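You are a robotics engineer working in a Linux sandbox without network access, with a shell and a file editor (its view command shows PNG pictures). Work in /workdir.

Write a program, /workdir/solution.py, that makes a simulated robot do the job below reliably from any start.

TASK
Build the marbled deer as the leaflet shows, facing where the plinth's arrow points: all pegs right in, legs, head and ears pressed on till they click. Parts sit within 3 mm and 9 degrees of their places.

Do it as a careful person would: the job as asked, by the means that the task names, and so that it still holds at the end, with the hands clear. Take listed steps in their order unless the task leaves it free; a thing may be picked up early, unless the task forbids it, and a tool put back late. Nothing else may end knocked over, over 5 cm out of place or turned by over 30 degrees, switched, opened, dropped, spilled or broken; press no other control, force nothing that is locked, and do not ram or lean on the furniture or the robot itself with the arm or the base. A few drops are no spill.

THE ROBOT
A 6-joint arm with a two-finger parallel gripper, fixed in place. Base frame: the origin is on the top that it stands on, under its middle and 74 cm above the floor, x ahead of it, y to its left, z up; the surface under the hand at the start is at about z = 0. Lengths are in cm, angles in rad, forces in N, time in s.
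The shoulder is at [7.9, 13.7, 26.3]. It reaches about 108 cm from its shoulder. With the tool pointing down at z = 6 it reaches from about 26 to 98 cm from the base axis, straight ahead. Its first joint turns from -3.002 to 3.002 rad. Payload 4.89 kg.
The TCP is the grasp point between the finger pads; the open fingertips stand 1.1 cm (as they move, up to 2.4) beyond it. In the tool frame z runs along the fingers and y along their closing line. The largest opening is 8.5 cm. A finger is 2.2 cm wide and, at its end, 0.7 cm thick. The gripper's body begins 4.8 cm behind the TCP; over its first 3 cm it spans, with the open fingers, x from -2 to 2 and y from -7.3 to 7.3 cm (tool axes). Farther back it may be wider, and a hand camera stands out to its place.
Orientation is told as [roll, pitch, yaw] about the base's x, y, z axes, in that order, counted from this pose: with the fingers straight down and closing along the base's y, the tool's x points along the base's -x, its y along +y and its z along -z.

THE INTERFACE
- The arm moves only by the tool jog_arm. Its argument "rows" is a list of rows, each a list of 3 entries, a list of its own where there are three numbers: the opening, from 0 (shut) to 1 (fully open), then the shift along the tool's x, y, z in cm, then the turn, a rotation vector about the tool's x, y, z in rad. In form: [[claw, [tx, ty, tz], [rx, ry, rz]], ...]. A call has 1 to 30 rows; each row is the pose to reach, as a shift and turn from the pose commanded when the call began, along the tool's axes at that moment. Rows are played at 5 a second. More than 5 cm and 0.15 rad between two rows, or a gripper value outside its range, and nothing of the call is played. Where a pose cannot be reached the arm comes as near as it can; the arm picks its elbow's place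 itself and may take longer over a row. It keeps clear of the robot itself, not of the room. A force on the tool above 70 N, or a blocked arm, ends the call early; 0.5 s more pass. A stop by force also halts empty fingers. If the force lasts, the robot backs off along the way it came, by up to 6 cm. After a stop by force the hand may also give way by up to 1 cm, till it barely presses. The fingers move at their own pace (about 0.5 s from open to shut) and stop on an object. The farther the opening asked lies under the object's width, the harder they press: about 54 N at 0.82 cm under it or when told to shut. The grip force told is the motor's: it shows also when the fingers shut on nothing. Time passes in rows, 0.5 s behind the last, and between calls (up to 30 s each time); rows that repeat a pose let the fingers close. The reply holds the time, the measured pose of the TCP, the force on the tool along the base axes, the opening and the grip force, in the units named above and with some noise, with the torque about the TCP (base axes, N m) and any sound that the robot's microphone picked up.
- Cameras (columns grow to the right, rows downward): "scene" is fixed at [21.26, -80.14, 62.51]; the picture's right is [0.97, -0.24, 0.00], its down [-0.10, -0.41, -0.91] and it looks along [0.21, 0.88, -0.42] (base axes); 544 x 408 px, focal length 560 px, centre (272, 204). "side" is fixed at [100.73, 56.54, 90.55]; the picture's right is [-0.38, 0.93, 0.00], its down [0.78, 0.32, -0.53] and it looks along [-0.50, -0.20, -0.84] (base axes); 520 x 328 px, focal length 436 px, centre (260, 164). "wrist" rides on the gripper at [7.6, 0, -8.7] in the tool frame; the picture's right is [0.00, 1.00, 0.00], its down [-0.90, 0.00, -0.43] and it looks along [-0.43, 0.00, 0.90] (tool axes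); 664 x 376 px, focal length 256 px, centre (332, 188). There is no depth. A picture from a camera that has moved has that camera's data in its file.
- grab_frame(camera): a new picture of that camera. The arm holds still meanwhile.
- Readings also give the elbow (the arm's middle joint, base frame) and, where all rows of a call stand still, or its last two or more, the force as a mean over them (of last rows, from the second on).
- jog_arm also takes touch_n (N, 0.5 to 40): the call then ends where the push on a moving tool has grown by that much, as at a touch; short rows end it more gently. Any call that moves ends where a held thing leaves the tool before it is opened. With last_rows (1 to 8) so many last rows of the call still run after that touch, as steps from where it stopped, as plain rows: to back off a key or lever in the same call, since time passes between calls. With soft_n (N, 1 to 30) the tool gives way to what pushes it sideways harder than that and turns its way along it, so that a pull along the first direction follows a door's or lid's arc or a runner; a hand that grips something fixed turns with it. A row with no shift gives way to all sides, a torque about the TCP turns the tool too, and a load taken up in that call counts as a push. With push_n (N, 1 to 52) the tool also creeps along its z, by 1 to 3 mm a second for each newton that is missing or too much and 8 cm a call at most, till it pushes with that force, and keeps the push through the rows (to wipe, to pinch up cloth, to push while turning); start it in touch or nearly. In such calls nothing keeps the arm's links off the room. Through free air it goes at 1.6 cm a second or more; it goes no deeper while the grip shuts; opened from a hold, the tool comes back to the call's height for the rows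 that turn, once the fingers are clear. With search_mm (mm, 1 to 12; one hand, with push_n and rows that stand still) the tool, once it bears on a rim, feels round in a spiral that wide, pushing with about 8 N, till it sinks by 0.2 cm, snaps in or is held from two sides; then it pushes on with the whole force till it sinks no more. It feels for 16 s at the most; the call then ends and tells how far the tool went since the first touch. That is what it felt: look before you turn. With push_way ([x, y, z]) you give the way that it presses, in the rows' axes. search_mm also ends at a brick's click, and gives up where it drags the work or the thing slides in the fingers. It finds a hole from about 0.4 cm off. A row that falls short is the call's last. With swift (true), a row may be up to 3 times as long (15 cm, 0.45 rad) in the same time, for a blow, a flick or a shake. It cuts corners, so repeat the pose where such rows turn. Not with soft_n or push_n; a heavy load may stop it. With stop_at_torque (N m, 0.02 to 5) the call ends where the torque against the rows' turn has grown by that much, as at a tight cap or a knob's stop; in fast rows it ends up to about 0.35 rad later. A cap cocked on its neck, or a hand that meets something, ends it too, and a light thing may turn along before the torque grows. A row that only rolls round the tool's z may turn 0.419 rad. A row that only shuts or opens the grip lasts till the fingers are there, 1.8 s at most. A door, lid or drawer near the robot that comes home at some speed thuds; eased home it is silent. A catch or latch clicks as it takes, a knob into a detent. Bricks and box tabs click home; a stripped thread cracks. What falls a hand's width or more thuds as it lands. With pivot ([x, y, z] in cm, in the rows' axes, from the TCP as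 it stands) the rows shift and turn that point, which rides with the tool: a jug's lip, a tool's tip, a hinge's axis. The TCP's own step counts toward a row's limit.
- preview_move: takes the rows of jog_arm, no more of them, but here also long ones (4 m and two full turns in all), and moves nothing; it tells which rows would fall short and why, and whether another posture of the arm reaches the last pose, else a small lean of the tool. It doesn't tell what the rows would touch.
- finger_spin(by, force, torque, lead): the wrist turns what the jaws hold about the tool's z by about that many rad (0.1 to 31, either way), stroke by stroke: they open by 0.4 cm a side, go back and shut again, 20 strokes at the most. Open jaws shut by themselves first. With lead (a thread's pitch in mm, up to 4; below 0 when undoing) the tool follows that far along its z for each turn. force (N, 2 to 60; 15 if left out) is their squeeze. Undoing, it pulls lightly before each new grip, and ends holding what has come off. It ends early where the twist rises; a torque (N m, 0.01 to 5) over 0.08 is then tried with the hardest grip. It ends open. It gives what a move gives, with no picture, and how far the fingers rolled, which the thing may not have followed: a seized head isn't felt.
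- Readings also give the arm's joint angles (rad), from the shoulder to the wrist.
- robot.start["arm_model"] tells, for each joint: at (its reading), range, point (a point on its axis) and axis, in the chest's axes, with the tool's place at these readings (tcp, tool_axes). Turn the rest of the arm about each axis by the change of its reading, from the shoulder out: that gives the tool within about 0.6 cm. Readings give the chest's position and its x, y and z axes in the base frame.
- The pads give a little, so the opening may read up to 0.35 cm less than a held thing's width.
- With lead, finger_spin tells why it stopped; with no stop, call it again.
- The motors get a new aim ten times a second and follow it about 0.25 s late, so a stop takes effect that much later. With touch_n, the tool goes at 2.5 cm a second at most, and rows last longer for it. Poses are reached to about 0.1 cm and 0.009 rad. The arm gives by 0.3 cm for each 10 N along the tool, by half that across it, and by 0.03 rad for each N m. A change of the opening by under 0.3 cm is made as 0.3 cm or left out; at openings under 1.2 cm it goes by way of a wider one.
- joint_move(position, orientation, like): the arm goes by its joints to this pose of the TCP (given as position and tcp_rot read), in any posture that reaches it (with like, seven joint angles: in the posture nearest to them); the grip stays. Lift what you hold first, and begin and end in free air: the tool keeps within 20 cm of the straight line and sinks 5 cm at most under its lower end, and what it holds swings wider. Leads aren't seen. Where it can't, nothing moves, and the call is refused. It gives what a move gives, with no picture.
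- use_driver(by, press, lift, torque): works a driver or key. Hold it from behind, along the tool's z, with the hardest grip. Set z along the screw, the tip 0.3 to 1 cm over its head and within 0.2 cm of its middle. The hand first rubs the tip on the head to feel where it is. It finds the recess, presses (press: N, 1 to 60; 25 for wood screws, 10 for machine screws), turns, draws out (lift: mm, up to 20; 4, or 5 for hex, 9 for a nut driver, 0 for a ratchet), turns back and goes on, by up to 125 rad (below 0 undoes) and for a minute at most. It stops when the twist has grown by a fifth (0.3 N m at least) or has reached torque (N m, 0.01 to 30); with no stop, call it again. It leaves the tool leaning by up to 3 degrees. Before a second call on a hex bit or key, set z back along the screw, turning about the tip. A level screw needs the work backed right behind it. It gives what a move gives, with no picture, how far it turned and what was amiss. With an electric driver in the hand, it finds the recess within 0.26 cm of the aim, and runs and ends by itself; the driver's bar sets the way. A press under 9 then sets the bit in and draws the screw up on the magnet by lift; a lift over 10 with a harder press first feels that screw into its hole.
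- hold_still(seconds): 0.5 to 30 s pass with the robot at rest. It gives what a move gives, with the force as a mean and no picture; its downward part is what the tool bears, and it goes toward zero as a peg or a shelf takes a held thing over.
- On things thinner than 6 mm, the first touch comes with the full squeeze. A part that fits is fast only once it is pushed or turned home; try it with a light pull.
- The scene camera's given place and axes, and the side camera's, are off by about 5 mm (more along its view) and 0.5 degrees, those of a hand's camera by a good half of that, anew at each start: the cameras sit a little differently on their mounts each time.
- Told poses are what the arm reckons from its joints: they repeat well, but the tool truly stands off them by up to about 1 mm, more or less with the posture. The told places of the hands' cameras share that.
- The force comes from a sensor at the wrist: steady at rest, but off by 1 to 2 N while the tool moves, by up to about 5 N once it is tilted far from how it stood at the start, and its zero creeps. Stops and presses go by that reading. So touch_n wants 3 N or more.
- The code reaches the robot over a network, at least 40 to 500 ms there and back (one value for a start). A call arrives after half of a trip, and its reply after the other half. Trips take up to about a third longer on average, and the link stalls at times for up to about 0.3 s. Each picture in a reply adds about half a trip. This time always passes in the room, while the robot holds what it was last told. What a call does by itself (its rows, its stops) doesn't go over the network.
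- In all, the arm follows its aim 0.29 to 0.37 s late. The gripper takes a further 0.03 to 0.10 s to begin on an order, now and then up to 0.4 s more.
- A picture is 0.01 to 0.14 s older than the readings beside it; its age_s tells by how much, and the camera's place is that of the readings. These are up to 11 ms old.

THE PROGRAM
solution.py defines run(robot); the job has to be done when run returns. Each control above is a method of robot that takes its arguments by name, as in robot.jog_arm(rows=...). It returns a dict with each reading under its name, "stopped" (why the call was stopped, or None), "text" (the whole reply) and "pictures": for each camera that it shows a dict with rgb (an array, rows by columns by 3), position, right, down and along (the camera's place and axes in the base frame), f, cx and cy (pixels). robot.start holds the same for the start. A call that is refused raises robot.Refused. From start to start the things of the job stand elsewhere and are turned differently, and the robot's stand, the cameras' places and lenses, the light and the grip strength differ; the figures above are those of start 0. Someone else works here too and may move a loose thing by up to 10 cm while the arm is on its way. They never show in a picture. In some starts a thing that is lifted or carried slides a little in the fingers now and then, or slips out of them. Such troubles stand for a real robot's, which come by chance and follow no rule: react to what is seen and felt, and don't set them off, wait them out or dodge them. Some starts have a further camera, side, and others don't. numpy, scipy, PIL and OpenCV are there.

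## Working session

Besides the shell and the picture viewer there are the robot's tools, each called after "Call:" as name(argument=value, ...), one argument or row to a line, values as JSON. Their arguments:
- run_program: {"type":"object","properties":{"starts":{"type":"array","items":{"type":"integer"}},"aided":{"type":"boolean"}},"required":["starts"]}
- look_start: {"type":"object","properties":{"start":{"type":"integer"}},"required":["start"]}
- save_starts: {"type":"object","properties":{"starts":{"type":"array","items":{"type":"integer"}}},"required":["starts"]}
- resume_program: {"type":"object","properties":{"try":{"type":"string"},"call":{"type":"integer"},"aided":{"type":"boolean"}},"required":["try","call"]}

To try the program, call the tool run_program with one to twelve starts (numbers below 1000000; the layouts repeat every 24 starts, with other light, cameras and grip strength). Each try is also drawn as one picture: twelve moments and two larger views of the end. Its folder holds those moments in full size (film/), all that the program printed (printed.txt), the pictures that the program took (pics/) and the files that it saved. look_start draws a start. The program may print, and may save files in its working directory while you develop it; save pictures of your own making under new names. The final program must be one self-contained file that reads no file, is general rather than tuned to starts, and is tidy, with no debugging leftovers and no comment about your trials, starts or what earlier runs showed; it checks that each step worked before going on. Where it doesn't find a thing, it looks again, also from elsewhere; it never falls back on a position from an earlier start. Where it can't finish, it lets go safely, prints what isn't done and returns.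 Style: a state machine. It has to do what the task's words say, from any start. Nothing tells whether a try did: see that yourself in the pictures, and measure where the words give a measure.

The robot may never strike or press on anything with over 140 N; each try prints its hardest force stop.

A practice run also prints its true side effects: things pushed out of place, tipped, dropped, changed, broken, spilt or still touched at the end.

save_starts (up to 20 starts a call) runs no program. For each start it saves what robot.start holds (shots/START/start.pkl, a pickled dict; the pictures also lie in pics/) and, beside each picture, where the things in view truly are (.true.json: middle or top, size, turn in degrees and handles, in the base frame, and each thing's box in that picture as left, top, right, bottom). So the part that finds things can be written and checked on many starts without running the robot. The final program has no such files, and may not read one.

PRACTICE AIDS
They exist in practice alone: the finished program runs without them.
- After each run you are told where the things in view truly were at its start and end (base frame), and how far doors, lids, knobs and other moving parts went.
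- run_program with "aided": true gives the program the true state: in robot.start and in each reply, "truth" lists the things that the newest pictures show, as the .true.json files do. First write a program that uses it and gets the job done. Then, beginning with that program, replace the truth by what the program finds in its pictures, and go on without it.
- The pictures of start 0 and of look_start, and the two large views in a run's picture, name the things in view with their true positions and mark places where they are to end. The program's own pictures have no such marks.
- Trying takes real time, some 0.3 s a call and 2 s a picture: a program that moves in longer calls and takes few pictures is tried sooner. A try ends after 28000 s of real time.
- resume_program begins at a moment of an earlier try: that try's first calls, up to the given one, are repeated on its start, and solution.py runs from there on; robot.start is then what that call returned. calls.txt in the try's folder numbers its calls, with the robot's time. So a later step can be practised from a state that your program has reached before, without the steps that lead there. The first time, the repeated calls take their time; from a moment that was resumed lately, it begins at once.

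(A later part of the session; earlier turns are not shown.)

```bash
cd /workdir/dev/src; cat head.py a_geometry.py b_parts.py
```

```text
"""Builds the marbled deer on its plinth. Lengths are in cm, angles in rad, forces in N."""
import contextlib
import copy
import itertools
from collections import Counter, namedtuple
from functools import cached_property, lru_cache

import cv2
import numpy as np
from scipy.sparse.csgraph import dijkstra
from scipy.spatial.transform import Rotation

# ---------------------------------------------------------------- frames

X, Y, Z = np.eye(3)


def unit(v):
    v = np.asarray(v, float)
    return v / np.linalg.norm(v, axis=-1, keepdims=True)


def turn(vector):
    return Rotation.from_rotvec(vector).as_matrix()


def frame(place=(0, 0, 0), axes=None):
    """A rigid transform, from a place and a rotation matrix or rotation vector."""
    T = np.eye(4)
    T[:3, 3] = place
    if axes is not None:
        T[:3, :3] = axes if np.ndim(axes) == 2 else turn(axes)
    return T


def inverse(T):
    return frame(-T[:3, :3].T @ T[:3, 3], T[:3, :3].T)


def carry(T, points):
    return np.asarray(points, float) @ T[:3, :3].T + T[:3, 3]


def shifted(T, by):
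    return frame(T[:3, 3] + by, T[:3, :3])


def twist(A, B):
    """Shift and rotation vector that lead from A to B, along A's axes."""
    D = inverse(A) @ B
    return np.r_[D[:3, 3], Rotation.from_matrix(D[:3, :3]).as_rotvec()]


def apart(A, B):
    """Distance and angle between two poses."""
    d = twist(A, B)
    return np.linalg.norm(d[:3]), np.linalg.norm(d[3:])


def heading(v):
    return np.arctan2(v[1], v[0])


# ---------------------------------------------------------------- convex solids

def directions(rings, around):
    up = np.linspace(-np.pi / 2, np.pi / 2, rings + 2)[1:-1, None]
    a = np.arange(around) * 2 * np.pi / around
    d = np.stack(np.broadcast_arrays(np.cos(up) * np.cos(a), np.cos(up) * np.sin(a), np.sin(up)), -1)
    return np.r_[d.reshape(-1, 3), [Z, -Z]]


BOX_FACES = np.r_[np.eye(3), -np.eye(3)]
ROUND_FACES = directions(7, 16)


class Solid:
    """A convex piece of one colour: its points, the planes that bound it, and its sharp edges.

    A line is (start, end, normal, normal) and shows where both its faces look at the camera.
    """

    def __init__(self, points, colour, faces=ROUND_FACES, lines=()):
        self.points, self.colour, self.faces = np.asarray(points, float), colour, faces
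        self.lines = np.asarray(lines, float).reshape(-1, 4, 3)
        self.offsets = (self.points @ faces.T).max(0)
        self.middle = (self.points.min(0) + self.points.max(0)) / 2
        self.radius = np.linalg.norm(self.points - self.middle, axis=1).max()

    def at(self, place=(0, 0, 0), axes=None):
        return self.moved(frame(place, axes))

    def moved(self, T):
        other = copy.copy(self)
        R = T[:3, :3]
        other.points, other.middle, other.faces = carry(T, self.points), carry(T, self.middle), self.faces @ R.T
        other.offsets = self.offsets + other.faces @ T[:3, 3]
        other.lines = self.lines @ R.T
        other.lines[:, :2] += T[:3, 3]
        return other

    def gap(self, points):
        """How far the points lie outside at least."""
        return (points @ self.faces.T - self.offsets).max(-1)

    def entry(self, eye, rays, grow=0.0):
        """Where the lines eye + t * ray enter the solid (inf where they miss it)."""
        t = np.full(len(rays), np.inf)
        to = self.middle - eye
        along = rays @ to
        near = to @ to - np.maximum(along, 0) ** 2 / (rays ** 2).sum(1) < (self.radius + 2 * grow) ** 2
        if near.any():
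            rate = rays[near] @ self.faces.T
            rate[np.abs(rate) < 1e-9] = 1e-9
            meet = (self.offsets + grow - self.faces @ eye) / rate
            first = np.where(rate < 0, meet, -np.inf).max(1)
            last = np.where(rate > 0, meet, np.inf).min(1)
            t[near] = np.where((first < last) & (last > 0), first, np.inf)
        return t


def ring(a, b, z, n=40):
    angle = np.arange(n) * 2 * np.pi / n
    return np.c_[a * np.cos(angle), b * np.sin(angle), np.full(n, float(z))]


def rim(points, normal):
    """The lines round a flat face of a rounded solid; the points run anticlockwise seen from +z."""
    ahead = np.roll(points, -1, 0)
    out = unit(np.cross(ahead - points, Z))
    return np.stack([points, ahead, out, np.broadcast_to(normal, out.shape)], 1)


def lathe(levels, colour, n=40, rims=()):
    """A solid through level ellipses (a, b, z); rims names the ends (0, -1) that have a sharp edge."""
    rings = [ring(a, b, z, n) for a, b, z in levels]
    lines = [rim(rings[i], Z if i else -Z) for i in rims]
    return Solid(np.concatenate(rings), colour, lines=np.concatenate(lines) if lines else ())


def blob(a, b, c, colour, power=2.0, low=-1.0, high=1.0, n=40, rims=()):
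    """An ellipsoid with a fuller profile along z, cut off at the shares low and high of c."""
    ends = np.arcsin(np.sign([low, high]) * np.minimum(np.abs([low, high]), 1) ** (power / 2))
    angle = np.linspace(*ends, n // 2 + 1)
    level = np.sign(angle) * np.abs(np.sin(angle)) ** (2 / power)
    width = np.abs(np.cos(angle)) ** (2 / power)
    return lathe(np.c_[a * width, b * width, c * level], colour, n, rims)


def rod(start, end, radius, colour):
    ball = directions(9, 16) * radius
    z = unit(np.subtract(end, start))
    x = unit(np.cross(Y if abs(z[1]) < 0.9 else X, z))
    length = np.linalg.norm(np.subtract(end, start))
    points = np.r_[ball[ball[:, 2] < 1e-6], ball[ball[:, 2] > -1e-6] + length * Z]
    return Solid(points, colour).at(start, np.c_[x, np.cross(z, x), z])


def square(half, z=0.0, other=None):
    other = half if other is None else other
    return np.array([[half, -other, z], [half, other, z], [-half, other, z], [-half, -other, z]], float)


def box(low, high, colour):
    corners = np.array(np.meshgrid(*zip(low, high))).reshape(3, -1).T
    return Solid(corners, colour, BOX_FACES)


def peg(half, length, colour, chamfer=0.1, root=0.5):
    """A square peg along +z with a chamfered tip; it begins a little below z = 0."""
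    foot, neck, tip = square(half, -root), square(half, length - chamfer), square(half - chamfer, length)
    side = [X, Y, -X, -Y]
    lines = [[foot[i], neck[i], side[i], side[i - 1]] for i in range(4)]
    return Solid(np.r_[foot, neck, tip], colour, BOX_FACES, lines)


class Mark:
    """A closed outline on a surface: a socket's mouth or a coloured patch."""

    def __init__(self, points, normal, colour):
        self.points, self.normal, self.colour = np.asarray(points, float), unit(normal), colour

    def moved(self, T):
        return Mark(carry(T, self.points), T[:3, :3] @ self.normal, self.colour)


class Shape:
    """Solids and marks that move as one."""

    def __init__(self, solids=(), marks=()):
        self.solids, self.marks = list(solids), list(marks)

    def __add__(self, other):
        return Shape(self.solids + other.solids, self.marks + other.marks)

    def moved(self, T):
        return Shape([s.moved(T) for s in self.solids], [m.moved(T) for m in self.marks])

    @cached_property
    def points(self):
        return np.concatenate([s.points for s in self.solids])

    @cached_property
    def middle(self):
        return (self.points.min(0) + self.points.max(0)) / 2

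    @cached_property
    def radius(self):
        return np.linalg.norm(self.points - self.middle, axis=1).max()


def first_hit(solids, eye, rays, grow=0.0):
    t = np.full(len(rays), np.inf)
    for solid in solids:
        t = np.minimum(t, solid.entry(eye, rays, grow))
    return t
# ---------------------------------------------------------------- the parts
# Each is modelled as it stands in the deer: z up, its front toward -y.

def side_socket(size, middle, level, half, way):
    """The mouth of a level socket in a blob of this size (a, b, c, power) whose middle is at that height."""
    a, b, c, power = size
    across, deep = (a, b) if way[1] else (b, a)
    points = []
    for u, v in half * np.array([(1, -1), (1, 0), (1, 1), (0, 1), (-1, 1), (-1, 0), (-1, -1), (0, -1)]):
        full = (1 - abs((level + v - middle) / c) ** power) ** (2 / power)
        points.append(way * deep * np.sqrt(full - (u / across) ** 2) + np.cross(Z, way) * u + Z * (level + v))
    return Mark(points, way, "hole")


def soft_cylinder(radius, low, high, colour, edge=0.06):
    small = radius - edge
    return lathe([(small, small, low), (radius, radius, low + edge), (radius, radius, high - edge), (small, small, high)], colour, 24)


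def plinth_shape():
    disc = lathe([(6.49, 6.49, 0), (6.49, 6.49, 1.26), (6.11, 6.11, 1.64)], "black", 64)
    pegs = [peg(0.45, 1.56, "black", root=0).at((side * 2.1, 0, 1.64)) for side in (-1, 1)]
    return Shape([disc] + pegs, [Mark([[0, -5.94, 1.66], [1.34, -3.98, 1.66], [-1.34, -3.98, 1.66]], Z, "pink")])


def leg_shape():
    shin = blob(1.816, 2.024, 2.885, "blue", 4.09, -0.713, 0.809, rims=(0, -1)).at((0, 0, 2.057))
    pin = lathe([(0.505, 0.505, 4.37), (0.505, 0.505, 5.665), (0.405, 0.405, 5.765)], "white", 20)
    toes = [blob(0.761, 1.017, 0.833, "black", 3.18, -0.712, n=24).at((side * 0.689, -1.948, 0.6)) for side in (-1, 1)]
    return Shape([shin, pin] + toes, [Mark(square(0.458), -Z, "hole")])


def body_shape():
    size, middle = (4.105, 2.817, 4.028, 2.79), 2.88
    belly = ring(1.516, 1.258, 0, 16)
    belly = np.c_[belly[:, 0], -size[1] * np.sqrt(1 - (belly[:, 0] / size[0]) ** 2 - np.abs(belly[:, 1] / size[2]) ** size[3]), belly[:, 1] + middle]
    trunk = blob(*size[:3], "pink", size[3], -middle / size[2], n=48).at((0, 0, middle))
    sockets = [side_socket(size, middle, 2.2, 0.458, Y)] + [side_socket(size, middle, 4.293, 0.458, way) for way in (X, -X)]
    return Shape([trunk, peg(0.605, 2.565, "white").at((0, 0, 6.6))], sockets + [Mark(belly, -Y, "white")])


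def head_shape():
    size, middle = (4.517, 2.912, 3.541, 2.754), 3.144
    solids = [blob(*size[:3], "pink", size[3], -middle / size[2], n=48).at((0, 0, middle))]
    marks = [side_socket(size, middle, 2.552, 0.456, -Y)]
    for side in (-1, 1):
        for x, z in ((3.21, 6.518), (1.254, 6.773)):
            solids.append(soft_cylinder(0.848, z - 1.8, z, "pink", 0.09).at((side * x, 0, 0)))
            marks.append(Mark(square(0.36, z) + side * x * X, Z, "hole"))
        solids.append(blob(0.353, 0.256, 0.472, "black", n=16).at((side * 1.903, -2.565, 4.266)))
    return Shape(solids, marks)


def arm_shape():
    return Shape([blob(1.162, 1.312, 2.511, "blue", 2.872).at((0, 0, 2.765)),
                  peg(0.458, 1.58, "white").at((-1.1, 0, 3.974), -Y * np.pi / 2),
                  blob(0.899, 1.059, 0.8, "black", 2.99, -0.864, n=24).at((0, 0, 0.691))])


def muzzle_shape():
    return Shape([blob(1.822, 1.126, 1.366, "white", 2.79, -0.858).at((0, 0, 1.172)),
                  peg(0.46, 1.623, "white").at((0, 1.0, 1.15), -X * np.pi / 2),
                  blob(0.633, 0.355, 0.494, "black", n=24).at((0, -1.012, 1.557))])


def tail_shape():
    return Shape([blob(1.116, 1.27, 1.148, "white", 2.5, -0.699).at((0, 0, 0.802)),
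                  peg(0.46, 1.66, "white").at((0, -1.1, 0.985), X * np.pi / 2)])


def collar_shape():
    lens = lathe([(radius, radius, z) for radius, z in ((2.1, 0), (2.49, 0.19), (2.49, 0.66), (1.8, 0.79), (0.8, 0.89))], "teal", 48)
    disc = Solid(lens.points, "teal", lines=rim(ring(2.49, 2.49, 0.66, 48), Z))
    bell = blob(0.568, 0.568, 0.568, "gold", low=-0.95, n=24).at((0, -2.906, 0.547))
    return Shape([disc, bell], [Mark(square(0.615, 0.89), Z, "gap"), Mark(square(0.615), -Z, "gap")])


def leaf_frame(side):
    return frame((side * 1.188, 0, 1.73), side * 0.728 * Y)


def ear_shape(side):
    leaf = leaf_frame(side)
    patch = ring(0.533, 1.295, 0, 16)
    return Shape([blob(1.057, 0.611, 2.003, "blue").moved(leaf), peg(0.358, 1.14, "white", root=0).at(axes=X * np.pi),
                  soft_cylinder(0.664, 0, 0.667, "blue"), blob(0.599, 0.211, 1.342, "white", n=24).at((0, -0.426, 0.111)).moved(leaf)],
                 [Mark(np.c_[patch[:, 0], np.full(16, -0.5), patch[:, 1] + 0.262], -Y, "white").moved(leaf)])


def ear_hull(side):
    """An ear as it meets the table and the pads: its leaf has eight sides."""
    up = np.linspace(-np.pi / 2, np.pi / 2, 9)
    leaf = lathe(np.c_[1.057 * np.cos(up), 0.611 * np.cos(up), 2.003 * np.sin(up)], "blue", 8)
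    return Shape([leaf.moved(leaf_frame(side))] + ear_shape(side).solids[1:3])


def antler_shape():
    rods = [((0, 0.55), (0, 2.949), 0.469), ((0, 2.949), (1.218, 5.642), 0.475),
            ((0.061, 3.377), (2.013, 4.128), 0.394), ((0.637, 4.031), (-0.277, 5.636), 0.398)]
    solids = [rod((a[0], 0, a[1]), (b[0], 0, b[1]), radius, "gold") for a, b, radius in rods]
    return Shape([solids[0], peg(0.35, 1.14, "gold", root=0).at(axes=X * np.pi), soft_cylinder(0.669, 0, 0.46, "gold", 0.02)] + solids[1:])


def block_shape():
    rails = [Solid(box((-12, front, 0), (12, back, top), "wood").points, "wood", BOX_FACES,
                   rim(np.array([[12, front, top], [12, back, top], [-12, back, top], [-12, front, top]]), Z))
             for front, back, top in ((-5.19, -1.19, 2.36), (1.32, 5.32, 1.96))]
    return Shape(rails + [box((-12, -1.5, 0), (12, 1.6, 0.4), "wood")], [Mark(ring(1.372, 1.372, 2.36, 24) + (side * 6, -3.19, 0), Z, "hole") for side in (-1, 1)])


def leaflet_shape():
    profile = [(-9.84, 0), (5.3, 26.1), (5.6, 25.9), (-9.3, 0)]
    faces = np.r_[BOX_FACES, [unit([0, -1, 0.58]), unit([0, 1, -0.58])]]
    return Shape([Solid([(x, y, z) for x in (-21, 21) for y, z in profile], "white", faces)])


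SHAPES = {"plinth": plinth_shape(), "leg": leg_shape(), "body": body_shape(), "head": head_shape(), "arm": arm_shape(),
          "muzzle": muzzle_shape(), "tail": tail_shape(), "collar": collar_shape(), "left ear": ear_shape(1),
          "right ear": ear_shape(-1), "antler": antler_shape(), "block": block_shape(), "leaflet": leaflet_shape()}
HULLS = {**SHAPES, "left ear": ear_hull(1), "right ear": ear_hull(-1)}

# A step puts a part of that kind at its seat on the part of an earlier step. It goes in along way
# (the part's axes), for depth cm from where peg and socket meet; some parts click at the end.
Step = namedtuple("Step", "name kind onto seat way depth clicks")
HALF_TURN = Z * np.pi
STEPS = [
    Step("left leg", "leg", "plinth", frame((2.1, 0, 1.64)), -Z, 1.56, True),
    Step("right leg", "leg", "plinth", frame((-2.1, 0, 1.64)), -Z, 1.56, True),
    Step("body", "body", "plinth", frame((0, 0, 6.03)), -Z, 1.39, False),
    Step("left arm", "arm", "body", frame((5.15, 0, 0.317)), -X, 1.55, False),
    Step("right arm", "arm", "body", frame((-5.15, 0, 0.317), HALF_TURN), -X, 1.55, False),
    Step("tail", "tail", "body", frame((0, 4.0, 1.217)), -Y, 1.55, False),
    Step("collar", "collar", "body", frame((0, 0, 6.65)), -Z, 2.5, False),
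    Step("head", "head", "body", frame((0, 0, 7.5)), -Z, 1.65, True),
    Step("left ear", "left ear", "head", frame((3.21, 0, 6.518)), -Z, 1.14, True),
    Step("right ear", "right ear", "head", frame((-3.21, 0, 6.518)), -Z, 1.14, True),
    Step("left antler", "antler", "head", frame((1.254, 0, 6.773)), -Z, 1.14, False),
    Step("right antler", "antler", "head", frame((-1.254, 0, 6.773), HALF_TURN), -Z, 1.14, False),
    Step("muzzle", "muzzle", "head", frame((0, -4.08, 1.4)), Y, 1.45, False),
]
```

```bash
cd /workdir/dev/src; cat c_edges.py d_fit.py f_hand.py
```

```text
# ---------------------------------------------------------------- pictures and edge fitting

def ramp(v, low, high):
    return np.clip((v - low) / (high - low), 0, 1)


def likeness(rgb, colour):
    """How much balanced pixels (the table is 1, 1, 1) look like a colour, from 0 to 1."""
    r, g, b = np.moveaxis(np.log(np.maximum(rgb, 0) + 0.06), -1, 0)
    light = rgb.mean(-1)
    if colour == "blue":
        return ramp(b - r, 0.12, 0.3) * ramp(g - r, -0.03, 0.06) * ramp(b - g, 0.0, 0.08)
    if colour == "pink":
        return ramp(r - g, 0.12, 0.28) * ramp(b - g, -0.1, 0.0) * ramp(r - b, 0.0, 0.08)
    if colour == "teal":
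        return ramp(g - r, 0.25, 0.5) * ramp(g - b, -0.15, -0.03)
    if colour == "gold":
        return ramp(g - b, 0.45, 0.8) * ramp(r - g, 0.05, 0.18)
    if colour == "wood":
        return ramp(r - b, 0.2, 0.35) * ramp(g - b, 0.1, 0.2) * ramp(r - g, 0.03, 0.1) * ramp(g - b, 0.9, 0.6)
    tint = np.maximum(np.abs(r - g), np.abs(b - g))
    if colour == "white":
        return ramp(tint, 0.3, 0.15) * ramp(light, 0.3, 0.6)
    if colour == "black":
        return ramp(light, 0.85, 0.5) * ramp(tint, 0.55, 0.35)
    return ramp(rgb[..., 1], 0.9, 0.5)


class Camera:
    """A camera's place on its holder, as told and as found."""

    def __init__(self, mount):
        self.told = self.mount = mount


class View:
    """A picture with the pose of what holds the camera, and the solids that stand in its way."""

    def __init__(self, picture, holder, camera, screens=()):
        rgb = picture["rgb"].astype(np.float32)
        some = rgb[::4, ::4].reshape(-1, 3)
        plain = (np.ptp(some, axis=1) < 0.35 * some.max(1)) & (some.mean(1) > 60)
        self.grey = np.median(some[plain], 0) if plain.sum() > 200 else np.full(3, 128, np.float32)
        self.rgb = rgb / self.grey
        self.f, self.centre = picture["f"], np.array([picture["cx"], picture["cy"]]) - 0.5
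        self.size = np.array(rgb.shape[1::-1])
        self.holder, self.camera, self.screens = holder, camera, list(screens)

    @property
    def pose(self):
        return self.holder @ self.camera.mount

    def behind(self, screens):
        other = copy.copy(self)
        other.screens = self.screens + list(screens)
        return other

    def moved(self, T):
        """The same picture, with the camera and its screens moved."""
        other = copy.copy(self)
        other.holder, other.screens = T @ self.holder, [solid.moved(T) for solid in self.screens]
        return other

    def pixels(self, local):
        return self.centre + self.f * local[..., :2] / np.maximum(local[..., 2:], 0.5)

    def project(self, points):
        return self.pixels(carry(inverse(self.pose), points))

    def rays(self, pixels):
        flat = (np.asarray(pixels, float) - self.centre) / self.f
        return np.concatenate([flat, np.ones_like(flat[..., :1])], -1) @ self.pose[:3, :3].T

    def on_level(self, pixels, z):
        eye, rays = self.pose[:3, 3], self.rays(pixels)
        return eye + rays * (z - eye[2]) / np.minimum(rays[..., 2:], -0.02)

    def inside(self, pixels, border=3):
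        return ((pixels >= border) & (pixels <= self.size - 1 - border)).all(-1)

    def shows(self, points, screens=(), grow=0.0):
        """Which of the points lie in the picture with nothing before them."""
        eye, flat = self.pose[:3, 3], np.reshape(points, (-1, 3))
        shown = self.inside(self.project(flat)) & ((flat - eye) @ self.pose[:3, 2] > 1)
        shown[shown] = first_hit(self.screens + list(screens), eye, flat[shown] - eye, grow) > 1
        return shown.reshape(np.shape(points)[:-1])

    def sample(self, pixels, image=None):
        where, image = np.asarray(pixels, np.float32), self.rgb if image is None else image
        got = cv2.remap(image, where.reshape(len(where), -1, 2), None, cv2.INTER_CUBIC, borderMode=cv2.BORDER_REPLICATE)
        return got.reshape(where.shape[:-1] + image.shape[2:])


Edges = namedtuple("Edges", "points pixels normals colours crease source")


def outline(shape, T, view, screens=(), spacing=2.0):
    """Points along the edges of a shape at pose T that the view should show."""
    to_camera = inverse(view.pose) @ T
    eye = inverse(to_camera)[:3, 3]
    pieces = []
    for i, solid in enumerate(shape.solids):
        local = carry(to_camera, solid.points)
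        if local[:, 2].min() < 1.0:
            continue
        order = cv2.convexHull(view.pixels(local).astype(np.float32), returnPoints=False).ravel()
        loop = solid.points[order]
        pieces.append((loop, np.roll(loop, -1, 0), solid.colour, i, False, 0, order))
        if len(solid.lines):
            sight = unit(eye - solid.lines[:, 0])[:, None]
            shown = np.flatnonzero(((solid.lines[:, 2:] * sight).sum(-1) > 0.15).all(1))
            if len(shown):
                pieces.append((solid.lines[shown, 0], solid.lines[shown, 1], solid.colour, i, True, 1, shown))
    for i, mark in enumerate(shape.marks):
        if unit(eye - mark.points.mean(0)) @ mark.normal > 0.3:
            order = np.arange(len(mark.points))
            if cv2.contourArea(view.pixels(carry(to_camera, mark.points)).astype(np.float32), True) < 0:
                order = order[::-1]
            loop = mark.points[order]
            pieces.append((loop, np.roll(loop, -1, 0), mark.colour, -1 - i, False, 2, order))
    found = []
    for start, end, colour, owner, crease, kind, order in pieces:
        step = view.pixels(carry(to_camera, end)) - view.pixels(carry(to_camera, start))
        length = np.linalg.norm(step, axis=1) + 1e-9
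        total = np.cumsum(length)
        at = np.arange(spacing / 2, total[-1], max(spacing, total[-1] / 250))
        k = np.searchsorted(total, at)
        share = 1 - (total[k] - at) / length[k]
        n = len(at)
        found.append((start[k] + (end[k] - start[k]) * share[:, None], step[k, ::-1] * [1, -1] / length[k, None],
                      np.full(n, colour, "U6"), np.full(n, owner), np.full(n, crease),
                      np.c_[np.full(n, kind), np.full(n, owner), order[k], np.roll(order, -1)[k], share]))
    if not found:
        return Edges(np.zeros((0, 3)), np.zeros((0, 2)), np.zeros((0, 2)), np.zeros(0, "U6"), np.zeros(0, bool), np.zeros((0, 5)))
    points, normals, colours, owners, crease, source = (np.concatenate(c) for c in zip(*found))
    pixels = view.pixels(carry(to_camera, points))
    keep = view.inside(pixels)
    rays = points - eye
    reach = np.linalg.norm(rays, axis=1)
    for i, solid in enumerate(shape.solids):
        depth = (1 - solid.entry(eye, rays)) * reach
        keep &= (owners == i) | (depth < np.where(owners < 0, 0.6, 0.0))
    world = carry(T, points)
    eye = view.pose[:3, 3]
    keep &= first_hit(list(screens) + view.screens, eye, world - eye, 0.12) > 1 - 0.15 / reach
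    return Edges(points[keep], pixels[keep], normals[keep], colours[keep], crease[keep], source[keep])


CONTRAST = np.array([[0.3, 0.59, 0.11], [0.7, -0.7, 0.0], [-0.3, -0.3, 0.6]], np.float32).T


def find_edges(view, edges, window):
    """For each edge point, the offset of the picture's edge along its normal, and how sure that is."""
    n = len(edges.pixels)
    if not n:
        return np.zeros(0), np.zeros(0)
    steps = np.arange(-2 * round(2 * window) - 6, 2 * round(2 * window) + 7) / 2
    along = edges.normals[:, ::-1] * [1, -1]
    line = edges.pixels[:, None] + steps[:, None] * edges.normals[:, None]
    rgb = sum(view.sample(line + side * along[:, None]) for side in (-0.8, 0, 0.8)) / 3
    change = (rgb[:, 4:-2] + rgb[:, 5:-1] / 2 - rgb[:, 2:-4] - rgb[:, 1:-5] / 2) @ CONTRAST / 2
    inner, outer = rgb[:, :-6], rgb[:, 6:]
    slope = np.linalg.norm(change, axis=-1)
    strength = slope / (0.25 + (inner + outer).mean(-1) / 2)
    fits = np.ones_like(strength)
    for colour in set(edges.colours):
        rows = (edges.colours == colour) & ~edges.crease
        fits[rows] = 0.15 + 0.85 * likeness(inner[rows], colour)
        if colour == "gold":
            fits[rows] = np.maximum(fits[rows], 0.7 * likeness(inner[rows], "black"))
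        if colour == "hole":
            fits[rows] *= change[rows, :, 0] > 0
        elif colour != "white":
            fits[rows] *= 1 - 0.5 * likeness(outer[rows], colour)
    offsets = steps[3:-3]
    peak = np.zeros_like(strength, bool)
    peak[:, 1:-1] = (slope[:, 1:-1] >= slope[:, :-2]) & (slope[:, 1:-1] > slope[:, 2:])
    sure = peak * fits * strength ** 2 / (strength ** 2 + 0.035 ** 2)
    best = (sure * (0.1 + np.minimum(strength, 0.2)) * np.exp(-0.5 * (offsets / window) ** 2)).argmax(1)
    best = np.clip(best, 1, len(offsets) - 2)
    row = np.arange(n)
    before, here, after = (slope[row, best + k] for k in (-1, 0, 1))
    fine = np.clip((after - before) / np.maximum(2 * here - before - after, 1e-6) / 4, -0.25, 0.25)
    return offsets[best] + fine, sure[row, best] * np.where(edges.crease, 0.4, 1.0)


def pixel_gradient(view, local, normals):
    """How a point's pixel moves along the normal as the point moves along the camera's axes."""
    flat = (normals * local[:, :2]).sum(1, keepdims=True) / local[:, 2:]
    return np.c_[normals, -flat] * view.f / local[:, 2:]
Fit = namedtuple("Fit", "pose score spread seen")
WIDE, NEAR, FINE = (8, 6, 4, 3, 2, 1.5, 1, 1), (4, 3, 2, 1.5, 1, 1), (2, 1.5, 1, 1)
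EDGE_NOISE, VIEW_NOISE = 1.0, 0.015
MOUNT_ERROR = np.array([0.2, 0.2, 0.3, 0.004, 0.004, 0.004])


def weights(offsets, sure, window):
    return sure / (1 + (offsets / (0.3 + 0.4 * window)) ** 2) ** 2 / EDGE_NOISE ** 2


def drop_unknowns(H, g, spreads):
    """Takes the last unknowns, which have these spreads about zero, out of normal equations."""
    n = len(g) - len(spreads)
    gain = H[:n, n:] @ np.linalg.inv(H[n:, n:] + np.diag(1 / np.square(spreads)))
    return H[:n, :n] - gain @ H[n:, :n], g[:n] - gain @ g[n:]


def fit(shape, start, views, spread, windows=NEAR, screens=(), axes=np.eye(3), prior=None, pivot=None, spacing=2.0, slack=0.0):
    """The pose at which the shape's edges lie best on those of the pictures.

    spread tells how far it may be from prior: three shifts of the pivot and three turns, along axes.
    The score is the share of the edges that the pictures bear out; slack is how far the shape itself may be off.
    """
    prior = start if prior is None else prior
    pivot = shape.middle if pivot is None else pivot
    T, hold = start, 1 / np.square(spread)
    for window in windows:
        centre = carry(T, pivot)
        H, g, hits, seen = np.zeros((7, 7)), np.zeros(7), 0.0, 0.0
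        for view in views:
            edges = outline(shape, T, view, screens, spacing * (1.5 if window > 2 else 1))
            if len(edges.points) < 4:
                continue
            world, pose = carry(T, edges.points), view.pose
            local = carry(inverse(pose), world)
            loose = np.maximum(slack * view.f / local[:, 2], 1)
            offsets, sure = find_edges(view, edges, max(window, loose.mean()))
            slope = pixel_gradient(view, local, edges.normals) @ pose[:3, :3].T
            swell = np.where(edges.crease, 0.0, 1.0)
            J = np.c_[slope @ axes, np.cross(world - centre, slope) @ axes, swell, slope]
            w = weights(offsets / loose, sure, window) / loose ** 2
            dH, dg = drop_unknowns(J.T @ (J * w[:, None]), J.T @ (w * offsets), [VIEW_NOISE if len(views) > 1 else 1e-4] * 3)
            H, g = H + dH, g + dg
            hits += (ramp(sure, 0.1, 0.4) * ramp(np.abs(offsets) / loose, 1.5, 0.7))[~edges.crease].sum()
            seen += swell.sum()
        H, g = drop_unknowns(H, g, [0.15])
        back = np.r_[(carry(prior, pivot) - centre) @ axes, Rotation.from_matrix(prior[:3, :3] @ T[:3, :3].T).as_rotvec() @ axes]
        H = H + np.diag(hold)
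        change = np.linalg.solve(H, g + hold * back)
        R = turn(axes @ change[3:])
        T = frame(centre + axes @ change[:3] - R @ centre, R) @ T
    return Fit(T, hits / max(seen, 1), np.sqrt(np.diag(np.linalg.inv(H))), seen)


def calibrate(camera, targets, windows):
    """Finds the camera's true place on the hand. targets: [shape, pose, views, spread of the pose]."""
    for window in windows:
        H = np.diag(1 / np.square(MOUNT_ERROR))
        g, back = H @ twist(camera.mount, camera.told), []
        for shape, T, views, spread in targets:
            A, b = np.zeros((12, 12)), np.zeros(12)
            for view in views:
                edges = outline(shape, T, view)
                offsets, sure = find_edges(view, edges, window)
                C = inverse(view.pose) @ T
                local = carry(C, edges.points)
                slope = pixel_gradient(view, local, edges.normals)
                own = slope @ C[:3, :3]
                J = np.c_[-slope, -np.cross(local, slope), own, np.cross(edges.points, own), slope]
                w = weights(offsets, sure, window)
                dA, db = drop_unknowns(J.T @ (J * w[:, None]), J.T @ (w * offsets), [VIEW_NOISE] * 3)
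                A, b = A + dA, b + db
            dH, dg = drop_unknowns(A, b, spread)
            H, g = H + dH, g + dg
            back.append((A[6:, 6:] + np.diag(1 / np.square(spread)), A[6:, :6], b[6:]))
        change = np.linalg.solve(H, g)
        camera.mount = camera.mount @ frame(change[:3], change[3:])
        for target, (own, mixed, b) in zip(targets, back):
            step = np.linalg.solve(own, b - mixed @ change)
            target[1] = target[1] @ frame(step[:3], step[3:])
# ---------------------------------------------------------------- driving the robot

class Trouble(Exception):
    """A step did not go as planned."""


class NoWay(Trouble):
    """The hand can't get to a pose; it has not moved."""


def tool_pose(reading):
    return frame(reading["position"], Rotation.from_euler("xyz", reading["tcp_rot"]).as_matrix() @ HAND_DOWN)


def camera_pose(picture):
    u, _, v = np.linalg.svd(np.c_[picture["right"], picture["down"], picture["along"]])
    return frame(picture["position"], u @ v)


class Hand:
    """The robot's controls, in terms of hand poses in the base frame."""

    def __init__(self, robot):
        self.robot, self.reading = robot, robot.start
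        self.pose = self.aim = tool_pose(robot.start)
        self.camera = Camera(inverse(self.pose) @ camera_pose(robot.start["pictures"]["wrist"]))
        self.fixed_cameras = [name for name in robot.start["pictures"] if name != "wrist"]
        self.opening = FULL_WIDTH
        self.clicks = 0

    @property
    def width(self):
        return float(np.clip(self.reading["width"], 0, FULL_WIDTH))

    @property
    def holds(self):
        return self.width > self.opening + 0.3

    def note(self, reading):
        self.reading, self.pose = reading, tool_pose(reading)
        heard = reading["text"].partition("heard:")[2]
        self.clicks += "snap" in heard or "click" in heard

    def play(self, poses, rest=0, **options):
        """Goes through the poses and rests at the last; returns why it stopped early, or None."""
        poses = list(poses) + [poses[-1]] * rest
        while poses:
            rows, last = [], np.zeros(6)
            while poses and len(rows) < 30 and np.linalg.norm(last[3:]) < 1.5:
                goal = twist(self.aim, poses[0])
                n = int(np.ceil(max(np.linalg.norm(goal[:3] - last[:3]) / 4.8, np.linalg.norm(goal[3:] - last[3:]) / 0.145, 1e-6)))
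                last = last + (goal - last) / n
                rows.append([self.opening / FULL_WIDTH, last[:3].tolist(), last[3:].tolist()])
                poses = poses[n == 1:]
            self.note(self.robot.jog_arm(rows=rows, **options))
            stopped = self.reading["stopped"] or ("out of reach" if "out of reach" in self.reading["text"] else None)
            if stopped and "on the row's line" in stopped:
                way = self.aim[:3, :3] @ unit(last[:3])
                self.aim = shifted(self.aim, way * ((self.pose - self.aim)[:3, 3] @ way))
            elif stopped or "push_n" in options:
                self.aim = self.pose
            else:
                self.aim = self.aim @ frame(last[:3], last[3:])
            if stopped and "left the tool" in stopped:
                raise Trouble("the part slipped out of the fingers")
            if stopped:
                return stopped
        return None

    def reaches(self, poses):
        """Whether the robot says that it can go through the poses."""
        some = [twist(self.aim, poses[i]) for i in np.linspace(len(poses) - 1, 0, min(len(poses), 30)).astype(int)[::-1]]
        try:
            return "fall short" not in self.robot.preview_move(rows=[[1, d[:3].tolist(), d[3:].tolist()] for d in some])["text"]
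        except self.robot.Refused:
            return False

    def go(self, poses):
        """A move through free air."""
        stopped = self.play(poses)
        if stopped:
            raise Trouble(f"a move was cut short: {stopped}")
        if apart(self.aim, self.pose)[0] > 0.3:
            self.aim = self.pose

    def move(self, T, pace=2.0):
        self.go(straight(self.aim, T, pace))

    def settle(self, T, pace=1.0):
        """Goes to T and takes out what the arm falls short of it."""
        self.move(T, pace)
        distance, angle = apart(self.pose, T)
        if distance > 0.08 or angle > 0.012:
            self.go([T @ inverse(self.pose) @ self.aim])

    def feel(self, shift, force, pace):
        """Moves straight by the shift until it meets that force; returns whether it did."""
        return self.play(straight(self.aim, shifted(self.aim, shift), pace), touch_n=force) is not None

    def touch_down(self, width):
        """Lowers the open fingers to the table, and lifts them by as much as they swing forward in closing to that width."""
        self.feel(-Z * (tip_height(self.pose, self.width) + 0.2), 3, 0.06)
        log("touched down", tip_height(self.pose, self.width))
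        swing = tip_height(self.pose, self.width) - tip_height(self.pose, width)
        self.move(shifted(self.aim, Z * (self.pose[2, 3] - self.aim[2, 3] + max(swing - 0.04, 0))))

    def push(self, way, force, rows, **options):
        """Presses along a way with that force."""
        self.play([self.aim], rest=rows, push_n=force, push_way=(way @ self.aim[:3, :3]).tolist(), **options)

    def rest(self):
        """The force on the tool as it stands still."""
        self.play([self.aim], rest=2)
        return np.array(self.reading.get("mean force", self.reading["force"]))

    def set_opening(self, width, gently=False):
        width = float(np.clip(width, 0, FULL_WIDTH))
        if gently:
            steps = np.linspace(self.opening, width, int(abs(width - self.opening) / 0.35) + 2)[1:]
            self.note(self.robot.jog_arm(rows=[[w / FULL_WIDTH, [0, 0, 0], [0, 0, 0]] for w in steps[-28:]]))
        self.opening = width
        self.play([self.aim], rest=1)

    def look(self):
        picture = self.robot.grab_frame(camera="wrist")["pictures"]["wrist"]
        self.pose = camera_pose(picture) @ inverse(self.camera.told)
        view = View(picture, self.pose, self.camera, [solid.moved(self.pose) for solid in finger_screens(self.width)])
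        view.bare = view.moved(inverse(self.pose))
        return view

    def look_from(self, name):
        picture = self.robot.grab_frame(camera=name)["pictures"][name]
        return View(picture, camera_pose(picture), Camera(np.eye(4)), arm_screens(self.pose))
```

```bash
cd /workdir/dev/src; cat g_grasps.py j_table.py
```

```text
# ---------------------------------------------------------------- grasps

# hand: the hand's pose in the part's axes; width: the part's width between the pads; centre: the point between them
Grasp = namedtuple("Grasp", "hand width centre cost")
PICK_PLAY, RELEASE_PLAY, SHOVE_WIDTH = 1.2, 0.8, 0.8
MOST_LEAN = 1.05
SPARE = 4.0


def pinches(kind):
    """The ways to pinch a part: a point in the pinched solid (None for the whole part), the closing line, and a cost."""
    def fan(point, axis, angles, cost):
        return [(point, turn(axis * np.radians(a)) @ (Y if axis is X else X), cost) for a in angles]

    if kind == "leg":
        return [((0, 0, 2.7), Y, 0), ((0, 0, 2.4), X, 0.5), (None, Z, SPARE)] + fan((0, 0, 2.7), Z, (30, 60, 120, 150), 2)
    if kind == "body":
        return fan((0, 0, 8.3), Z, (0, 90), 0) + [((0, 0, 3.2), Y, 1.5)] + fan((0, 0, 3.2), X, (-25, 25), SPARE)
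    if kind == "head":
        return [((0, 0, 3.4), Y, 0), (None, Z, SPARE)] + fan((0, 0, 3.2), X, (20, 45, 60, 75, 105, 120, 135, 160), SPARE)
    if kind == "arm":
        return ([((0, 0, 3.6), Y, 0), ((0, 0, 2.8), Y, 1), (None, Z, SPARE)] + fan((0, 0, 2.8), Z, (70, 110), 2)
                + fan((0, 0, 2.1), Z, (0, 20, 40, 140, 160), SPARE) + fan((-2.0, 0, 3.97), X, (0, 90), SPARE))
    if kind in ("muzzle", "tail"):
        middle, on_peg = ((0, 0, 1.2), (0, 2.0, 1.17)) if kind == "muzzle" else ((0, 0, 0.9), (0, -2.1, 0.97))
        return [(middle, X, 0), (middle, Z, 1), (None, Y, SPARE)] + fan(middle, Y, (25, 50, 130, 155), SPARE) + fan(on_peg, Y, (0, 90), SPARE)
    if kind == "collar":
        return [((0, 0, 0.43), X, 0), (None, Y, SPARE)] + fan((0, 0, 0.43), Z, (25, 50, 130, 155), 0.5) + [((x, 1.2, 0.43), Z, SPARE) for x in (-1.3, 1.3)]
    if kind == "antler":
        return ([((0.55, 0, 4.5), Y, 0), ((1.0, 0, 5.15), turn(Y * 0.43) @ X, 2)] + fan((0, 0, 1.9), Z, (0, 90), 1) + fan((0, 0, 1.9), Z, (25, 155), 2)
                + fan(None, Y, (0, 105), SPARE) + fan((0, 0, -0.6), Z, (0, 90), SPARE))
    side = 1 if kind == "left ear" else -1
    middle, leaf = carry(leaf_frame(side), (0, 0, 0.1)), leaf_frame(side)[:3, :3]
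    return ([(middle, Y, 0), (None, unit([side * 0.57, 0, 1]), SPARE)] + fan((0, 0, -0.6), Z, (0, 90), SPARE)
            + [(middle, leaf @ turn(Z * roll) @ X, 0.3 + abs(roll)) for roll in (0, -0.12, 0.12, -0.23, 0.23)]
            + [(middle, leaf @ turn(Z * roll) @ X, SPARE) for roll in (-1.34, 1.34)])


@lru_cache(None)
def grasps(kind):
    """Every grasp of a part in which only the pads touch it, and do so well within their faces."""
    shape, found = HULLS[kind], []
    for centre, line, cost in pinches(kind):
        points = shape.points if centre is None else min(shape.solids, key=lambda solid: solid.gap(np.array(centre))).points
        ends = [points[side * points @ line > (side * points @ line).max() - 0.003] for side in (-1, 1)]
        contacts = np.array([end.mean(0) if centre is None else np.clip(centre, end.min(0), end.max(0)) for end in ends])
        width, centre = np.ptp(points @ line), contacts.mean(0)
        cost += 20 * max(0.99 - unit(contacts[1] - contacts[0]) @ line, 0)
        first = Z if abs(line[2]) < 0.5 else Y
        first = unit(first - line * (first @ line))
        hands, costs = [], []
        for angle, sign in itertools.product(np.radians(np.arange(0, 360, 10)), (1, -1)):
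            z = turn(line * angle) @ first
            x = np.cross(sign * line, z)
            for depth, aside in itertools.product((0.2, 0.32, 0.44, 0.56, 0.8, 1.2), (0, -0.4, 0.4, -0.65, 0.65, -0.85, 0.85)):
                tip = centre + z * depth + x * aside
                margins = np.array([((tip - contacts) @ z).min(), 1.1 - np.abs((tip - contacts) @ x).max()])
                if margins.min() > 0.12:
                    hands.append(frame(tip - z * tip_reach(width), np.c_[x, sign * line, z]))
                    costs.append(cost + [6, 3] @ ramp(margins, 0.4, 0.0) ** 2 + 0.8 * (1.2 - depth) ** 2 + 1.8 * aside ** 2)
        if hands:
            pad, rest = (ball_gaps(placed_balls(np.array(hands), balls), balls[:, 3], shape.solids, -np.inf, 0.2) for balls in finger_balls(round(width + 0.1, 1)))
            found += [Grasp(hands[i], width, centre, costs[i]) for i in np.flatnonzero((pad > -0.06) & (rest > 0.1))]
    return found


def lean(poses):
    return np.arccos(np.clip(-poses[..., 2, 2], -1, 1))


def least_clearance(poses, moves, balls, solids, needed):
    """The least clearance of each pose over the moves; a pose is dropped once it has less than needed."""
    gap = np.full(len(poses), np.inf)
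    for move in moves:
        some = np.flatnonzero(gap >= needed)
        if len(some):
            gap[some] = np.minimum(gap[some], clearance(move(poses[some]), balls, solids, -0.5))
    return gap


def backed_off(distance):
    return lambda poses: poses @ frame(-Z * distance)


def offset_by(shift):
    return lambda poses: frame(shift) @ poses


def grasp_costs(options, part_pose, solids, play, moves, most_lean):
    """What it costs to hold a part at that pose with each grasp, having opened by play; inf where it can't be."""
    hands = part_pose @ np.array([g.hand for g in options])
    widths = np.round([g.width for g in options], 1)
    gap = np.full(len(options), -1.0)
    for width in set(widths):
        some = np.flatnonzero((widths == width) & (lean(hands) < most_lean) & (tip_height(hands, width) > -0.02))
        opened = min(width + play, FULL_WIDTH)
        shut = least_clearance(hands[some], [backed_off(0)] + moves, hand_balls(width), solids, 0.08)
        gap[some] = shut
        some = some[shut >= 0.08]
        gap[some] = np.minimum(gap[some], least_clearance(hands[some], map(backed_off, (0, 1.2, 2.5, 4)), hand_balls(opened), solids, 0.08))
    q = np.nan_to_num(joints(hands))
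    strain = 2 * ramp(q[:, 2], 0.6, 0.2) + ramp(np.abs(q[:, 4] - np.pi / 2), 0.9, 1.25) + ramp(np.abs(q[:, 5]), 2.8, 3.0)
    return np.where(gap >= 0.08, 1.2 * lean(hands) ** 2 + 1.5 * ramp(gap, 0.5, 0.0) ** 2 + strain, np.inf)


def pick_costs(options, pose, solids):
    return grasp_costs(options, pose, solids, PICK_PLAY, [offset_by(Z * 1.5), offset_by(Z * 3)], MOST_LEAN)


def seat_costs(options, pose, step, solids, coming_in=True):
    moves = [offset_by(-pose[:3, :3] @ step.way * (step.depth + more)) for more in (0, 2)]
    return grasp_costs(options, pose, solids, RELEASE_PLAY if coming_in else PICK_PLAY, moves * coming_in, 1.65)


def ranked(options, costs, most=None):
    """The grasps that can be, cheapest first, with their costs; of like grasps only the best."""
    best = {}
    for i in np.argsort(costs)[:np.isfinite(costs).sum()]:
        best.setdefault(options[i].hand[:3, :3].round(2).tobytes(), options[i]._replace(cost=costs[i]))
    return list(best.values())[:most]


def likeness_of(one, other):
    """2 for much the same grasp, 1 for another one along the same line, else 0."""
    axes = (one.hand[:3, :3] * other.hand[:3, :3]).sum(0)
    return (abs(axes[1]) > 0.95) * (1 + (axes[2] > 0.97))


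def own_costs(options):
    return np.array([grasp.cost for grasp in options])


def overhang(options, kind, downs):
    """For each grasp and each way down in the part's axes: the hand's lean, and how far it reaches below the part."""
    hands, widths = np.array([g.hand for g in options]), np.array([g.width for g in options])
    lowest = np.zeros((len(options), len(downs)))
    for width in set(widths):
        shut, opened = hand_balls(width), hand_balls(min(width + PICK_PLAY, FULL_WIDTH))
        balls = np.r_[shut[shut[:, 3] < 0.1], opened[opened[:, 3] > 0.4] + [0, 0, 0, 0.1]]
        lowest[widths == width] = [(carry(hand, balls[:, :3]) @ downs.T + balls[:, 3:]).max(0) for hand in hands[widths == width]]
    return np.arccos(np.clip(hands[:, :3, 2] @ downs.T, -1, 1)), lowest - (HULLS[kind].points @ downs.T).max(0)


def releases(options, kind):
    """For each grasp and each rest: what it costs to let the part go so that it comes to that rest, and the way down in which to."""
    rests, ends = settling(kind)
    leans, below = overhang(options, kind, DOWNS)
    safety = np.where(ends[:, None] != ends, BETWEEN, np.pi).min(1)
    costs = 1.2 * leans ** 2 + 2.5 * BETWEEN[np.arange(len(ends)), np.take(rests, ends)] + 6 * ramp(safety, 0.4, 0.1) + 4 * np.maximum(below, 0)
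    costs[(leans > MOST_LEAN - 0.01) | (below > 0.8)] = np.inf
    costs = np.stack([np.where(ends == rest, costs, np.inf) for rest in range(len(rests))], 1)
    return costs.min(2), costs.argmin(2)


def onward_costs(options, kind, to_seat):
    """For each rest: the cost of getting the part from there to its seat, and the grasps that do it in one go."""
    leans, below = overhang(options, kind, DOWNS[settling(kind)[0]])
    picks = np.where((leans < MOST_LEAN) & (below < 0.02), own_costs(options)[:, None] + 1.2 * leans ** 2, np.inf).T
    costs, hops = (picks + to_seat).min(1), np.full((len(picks), len(picks)), np.inf)
    for rest, pick in enumerate(picks):
        firsts = ranked(options, pick, 150)
        if firsts:
            hops[rest] = 3 + (own_costs(firsts)[:, None] + releases(firsts, kind)[0]).min(0)
    for _ in range(3):
        costs = np.minimum(costs, (hops + costs).min(1))
    return costs, [ranked(options, np.where(np.isfinite(pick), pick + to_seat, np.inf), 25) for pick in picks]


def stopover(part, options, to_pick, to_seat, spots, solids):
    """Where to set a part down for a new grasp: the cost, that pose, and the grasps that take it there."""
    kind, best = part.kind, (np.inf, None, [])
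    firsts = ranked(options, own_costs(options) + to_pick, 200)
    if not firsts:
        return best
    onward, seconds = onward_costs(options, kind, to_seat)
    costs, downs = releases(firsts, kind)
    totals = own_costs(firsts)[:, None] + costs + onward
    for rest in np.argsort(totals.min(0))[:3]:
        for first in np.argsort(totals[:, rest])[:12:4]:
            if totals[first, rest] >= best[0]:
                continue
            down, now = DOWNS[downs[first, rest]], -part.pose[2, :3]
            down = now if down @ now > 0.95 and underside(kind, part.pose) < 0.25 else down
            release = on_table(kind, levelled(down), max(overhang([firsts[first]], kind, down[None])[1].max(), 0))
            rested = on_table(kind, levelled(release[:3, :3] @ DOWNS[settling(kind)[0][rest]]) @ release[:3, :3])
            for spot, yaw in itertools.product(spots, np.radians(np.arange(0, 360, 45))):
                place = frame(spot, Z * yaw)
                there = own_costs(firsts) + pick_costs(firsts, place @ release, solids)
                total = totals[first, rest] + there[first] - firsts[first].cost
                if total < best[0]:
                    total += min(pick_costs(seconds[rest], place @ rested, solids).min(), 4) if seconds[rest] else 0
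                    best = min(best, (total, place @ release, ranked(firsts, there)), key=lambda plan: plan[0])
    return best


def shoves(part, solids, home):
    """Ways to push a part to where it has more room, best first: the hand's pose behind it, and the shift."""
    points = carry(part.pose, np.concatenate([solid.points[::1 + len(solid.points) // 60] for solid in part.shape.solids]))
    level, bulk = max(underside(part.kind, part.pose), 0), part.solids[0].middle
    near = [solid for solid in solids + STAND if solid.gap(bulk) < 30 and solid.points[:, 2].max() > level + 0.5]

    def room(where):
        return min([solid.gap(where).min() for solid in near], default=np.inf)

    plans, least = [], min(room(points), 0.1) - 0.12
    for way in turn(np.radians(np.arange(0, 360, 10))[:, None] * Z) @ X:
        free = list(itertools.takewhile(lambda length: room(points + way * length) > least, range(1, 12)))
        for length in free[2::2]:
            end = bulk + way * length
            worth = min(room(points + way * length), 3) + 0.25 * min(room(end + 12 * Z), 12) - 0.2 * max(polar(end)[0] - 85, 0)
            plans.append((0.08 * length + 0.02 * np.linalg.norm(end - home) - worth, way, length))
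    for _, way, length in sorted(plans, key=lambda plan: plan[0]):
        across, hands, costs = np.cross(Z, way), [], []
        behind = bulk + way * (((points - bulk) @ way).min() - 2.1)
        for x, pitch, roll in itertools.product((way, -way, across, -across), np.linspace(-0.6, 0.6, 5), np.linspace(-0.6, 0.6, 7)):
            R = turn(way * roll) @ turn(across * pitch) @ np.c_[x, np.cross(x, Z), -Z]
            T = frame(behind - R[:, 2] * tip_reach(SHOVE_WIDTH), R)
            for aside in np.linspace(-1, 1, 5):
                hands.append(shifted(T, across * aside + Z * (level + 0.15 - tip_height(T, SHOVE_WIDTH))))
                costs.append(abs(pitch) + 2 * abs(roll) + abs(aside) + 0.5 * abs(x @ across))
        hands, shift, balls = np.array(hands), way * (length + 1.0), hand_balls(SHOVE_WIDTH)
        gaps = least_clearance(hands, map(backed_off, (0, 2, 4)), balls, solids + part.solids, 0.1)
        gaps = np.minimum(gaps, least_clearance(hands, [offset_by(shift * share) for share in (1, 0.75, 0.5, 0.25)], balls, solids, 0.1))
        if gaps.max() >= 0.1:
            yield hands[np.argmin(np.where(gaps >= 0.1, costs, np.inf))], shift
# ---------------------------------------------------------------- what is known of the table

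SEATS = {"plinth": np.eye(4)}
for _step in STEPS:
    SEATS[_step.name] = SEATS[_step.onto] @ _step.seat
KINDS = {"plinth": "plinth", **{step.name: step.kind for step in STEPS}}


class Thing:
    """A loose thing, where it was last seen, and how well it was made out there."""

    def __init__(self, kind, pose, score=1.0):
        self.kind, self.pose, self.score = kind, pose, score
        self.snags = self.stopovers = 0

    @property
    def shape(self):
        return SHAPES[self.kind]

    @property
    def place(self):
        return carry(self.pose, self.shape.middle)

    @property
    def solids(self):
        return self.shape.moved(self.pose).solids


def family(kind):
    return kind.split()[-1]


class Table:
    """The loose things, the fixtures, and the deer as far as it is built."""

    def __init__(self):
        self.things, self.walls, self.known_top = [], [], []
        self.plinth = self.leaflet = None
        self.built = {"plinth": np.eye(4)}

    def wanted(self):
        """The kinds of the things that should be lying loose, each as often as it is there."""
        return ["block"] + [step.kind for step in STEPS if step.name not in self.built]

    def like(self, kind):
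        return [thing for thing in self.things if family(thing.kind) == family(kind)]

    def share(self, kind):
        return sum(family(other) == family(kind) for other in self.wanted())

    def missing(self, score):
        """The kinds of which too few have been made out that well."""
        return sorted({kind for kind in self.wanted() if sum(thing.score >= score for thing in self.like(kind)) < self.share(kind)})

    def add(self, thing):
        """Notes a thing; where that makes one too many of its kind, the least certain goes."""
        self.things.append(thing)
        self.known_top.append(thing.place)
        if len(self.like(thing.kind)) > self.share(thing.kind):
            self.things.remove(min(self.like(thing.kind), key=lambda other: other.score))

    def is_uneven(self, place):
        return min(solid.gap(place * [1, 1, 0]) for solid in self.solids() if is_support(solid)) < 4

    def explaining(self, colour):
        """The known solids that account for a patch of that colour in a picture."""
        return [solid for solid in self.solids() if not is_support(solid) or solid.colour == colour]

    def ground(self, step):
        """Places all over the table round the plinth, within the arm's reach."""
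        steps = np.arange(-56, 57, step)
        places = self.plinth[:3, 3] * [1, 1, 0] + np.stack(np.meshgrid(steps, steps, [0]), -1).reshape(-1, 3)
        x, y, _ = carry(inverse(self.leaflet.pose), places).T
        return places[(np.min([solid.gap(places + Z) for solid in self.walls + STAND], 0) > 1) & ((np.abs(x) > 21) | (y < -9.5))
                      & (np.linalg.norm(places - self.plinth[:3, 3], axis=1) < 56) & (np.linalg.norm(places[:, :2] - BASE[:2], axis=1) < 102)]

    def deer(self, names=None):
        """The built parts, or those of them that are named, in the plinth's axes."""
        names = self.built if names is None else names
        return sum((SHAPES[KINDS[name]].moved(self.built[name]) for name in names), Shape())

    def seat(self, step):
        return self.plinth @ self.built[step.onto] @ step.seat

    def deer_solids(self, without=None):
        return self.deer([name for name in self.built if name != without]).moved(self.plinth).solids

    def surroundings(self, without=None):
        return self.walls + [solid for thing in self.things + [self.leaflet] if thing not in (without, None) for solid in thing.solids]

    def solids(self, without=None):
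        return self.surroundings(without) + ([] if self.plinth is None else self.deer_solids())

    def free_spots(self, without=None, count=2):
        """Roomy places within easy reach, on the part of the table where things have been seen to lie."""
        hull = cv2.convexHull(np.array(self.known_top, np.float32)[:, :2].copy())
        (left, near), (right, far) = hull.min((0, 1)), hull.max((0, 1))
        spots = np.array([(x, y, 0) for x in np.arange(left, right, 2) for y in np.arange(near, far, 2)
                          if cv2.pointPolygonTest(hull, (float(x), float(y)), True) > -3])
        room = np.min([solid.gap(spots + 2 * Z) for solid in self.solids(without) + STAND], 0)
        tall = np.min([solid.gap(spots + 15 * Z) for solid in self.solids(without) + STAND], 0)
        merit = np.minimum(room, 10) + 0.3 * np.minimum(tall, 22) - 0.4 * np.maximum(np.abs(np.linalg.norm(spots[:, :2] - BASE[:2], axis=1) - 60) - 12, 0)
        chosen = []
        for i in np.argsort(-merit):
            if len(chosen) < count and room[i] > 4.5 and all(np.linalg.norm(spots[i] - other) > 10 for other in chosen):
                chosen.append(spots[i])
        return chosen


def viewpoints(place, distances, slants, mount):
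    """Hand poses whose camera looks at a place, with the distance and the slant of each."""
    poses, notes = [], []
    for distance, slant, yaw in itertools.product(distances, slants, np.radians(np.arange(0, 360, 15))):
        R = turn(Z * yaw) @ HAND_DOWN @ turn(-Y * slant)
        poses.append(frame(place - R @ (mount[:3, 3] + distance * mount[:3, 2]), R))
        notes.append((distance, slant))
    return np.array(poses), *np.transpose(notes)


def hidden_share(eye, place, radius, screens):
    """How much of a ball round a place the screens hide from an eye."""
    points = place + radius * np.array([0 * X, X, -X, Y, -Y, Z])
    return np.mean(first_hit(screens, eye, points - eye) < 1)
```

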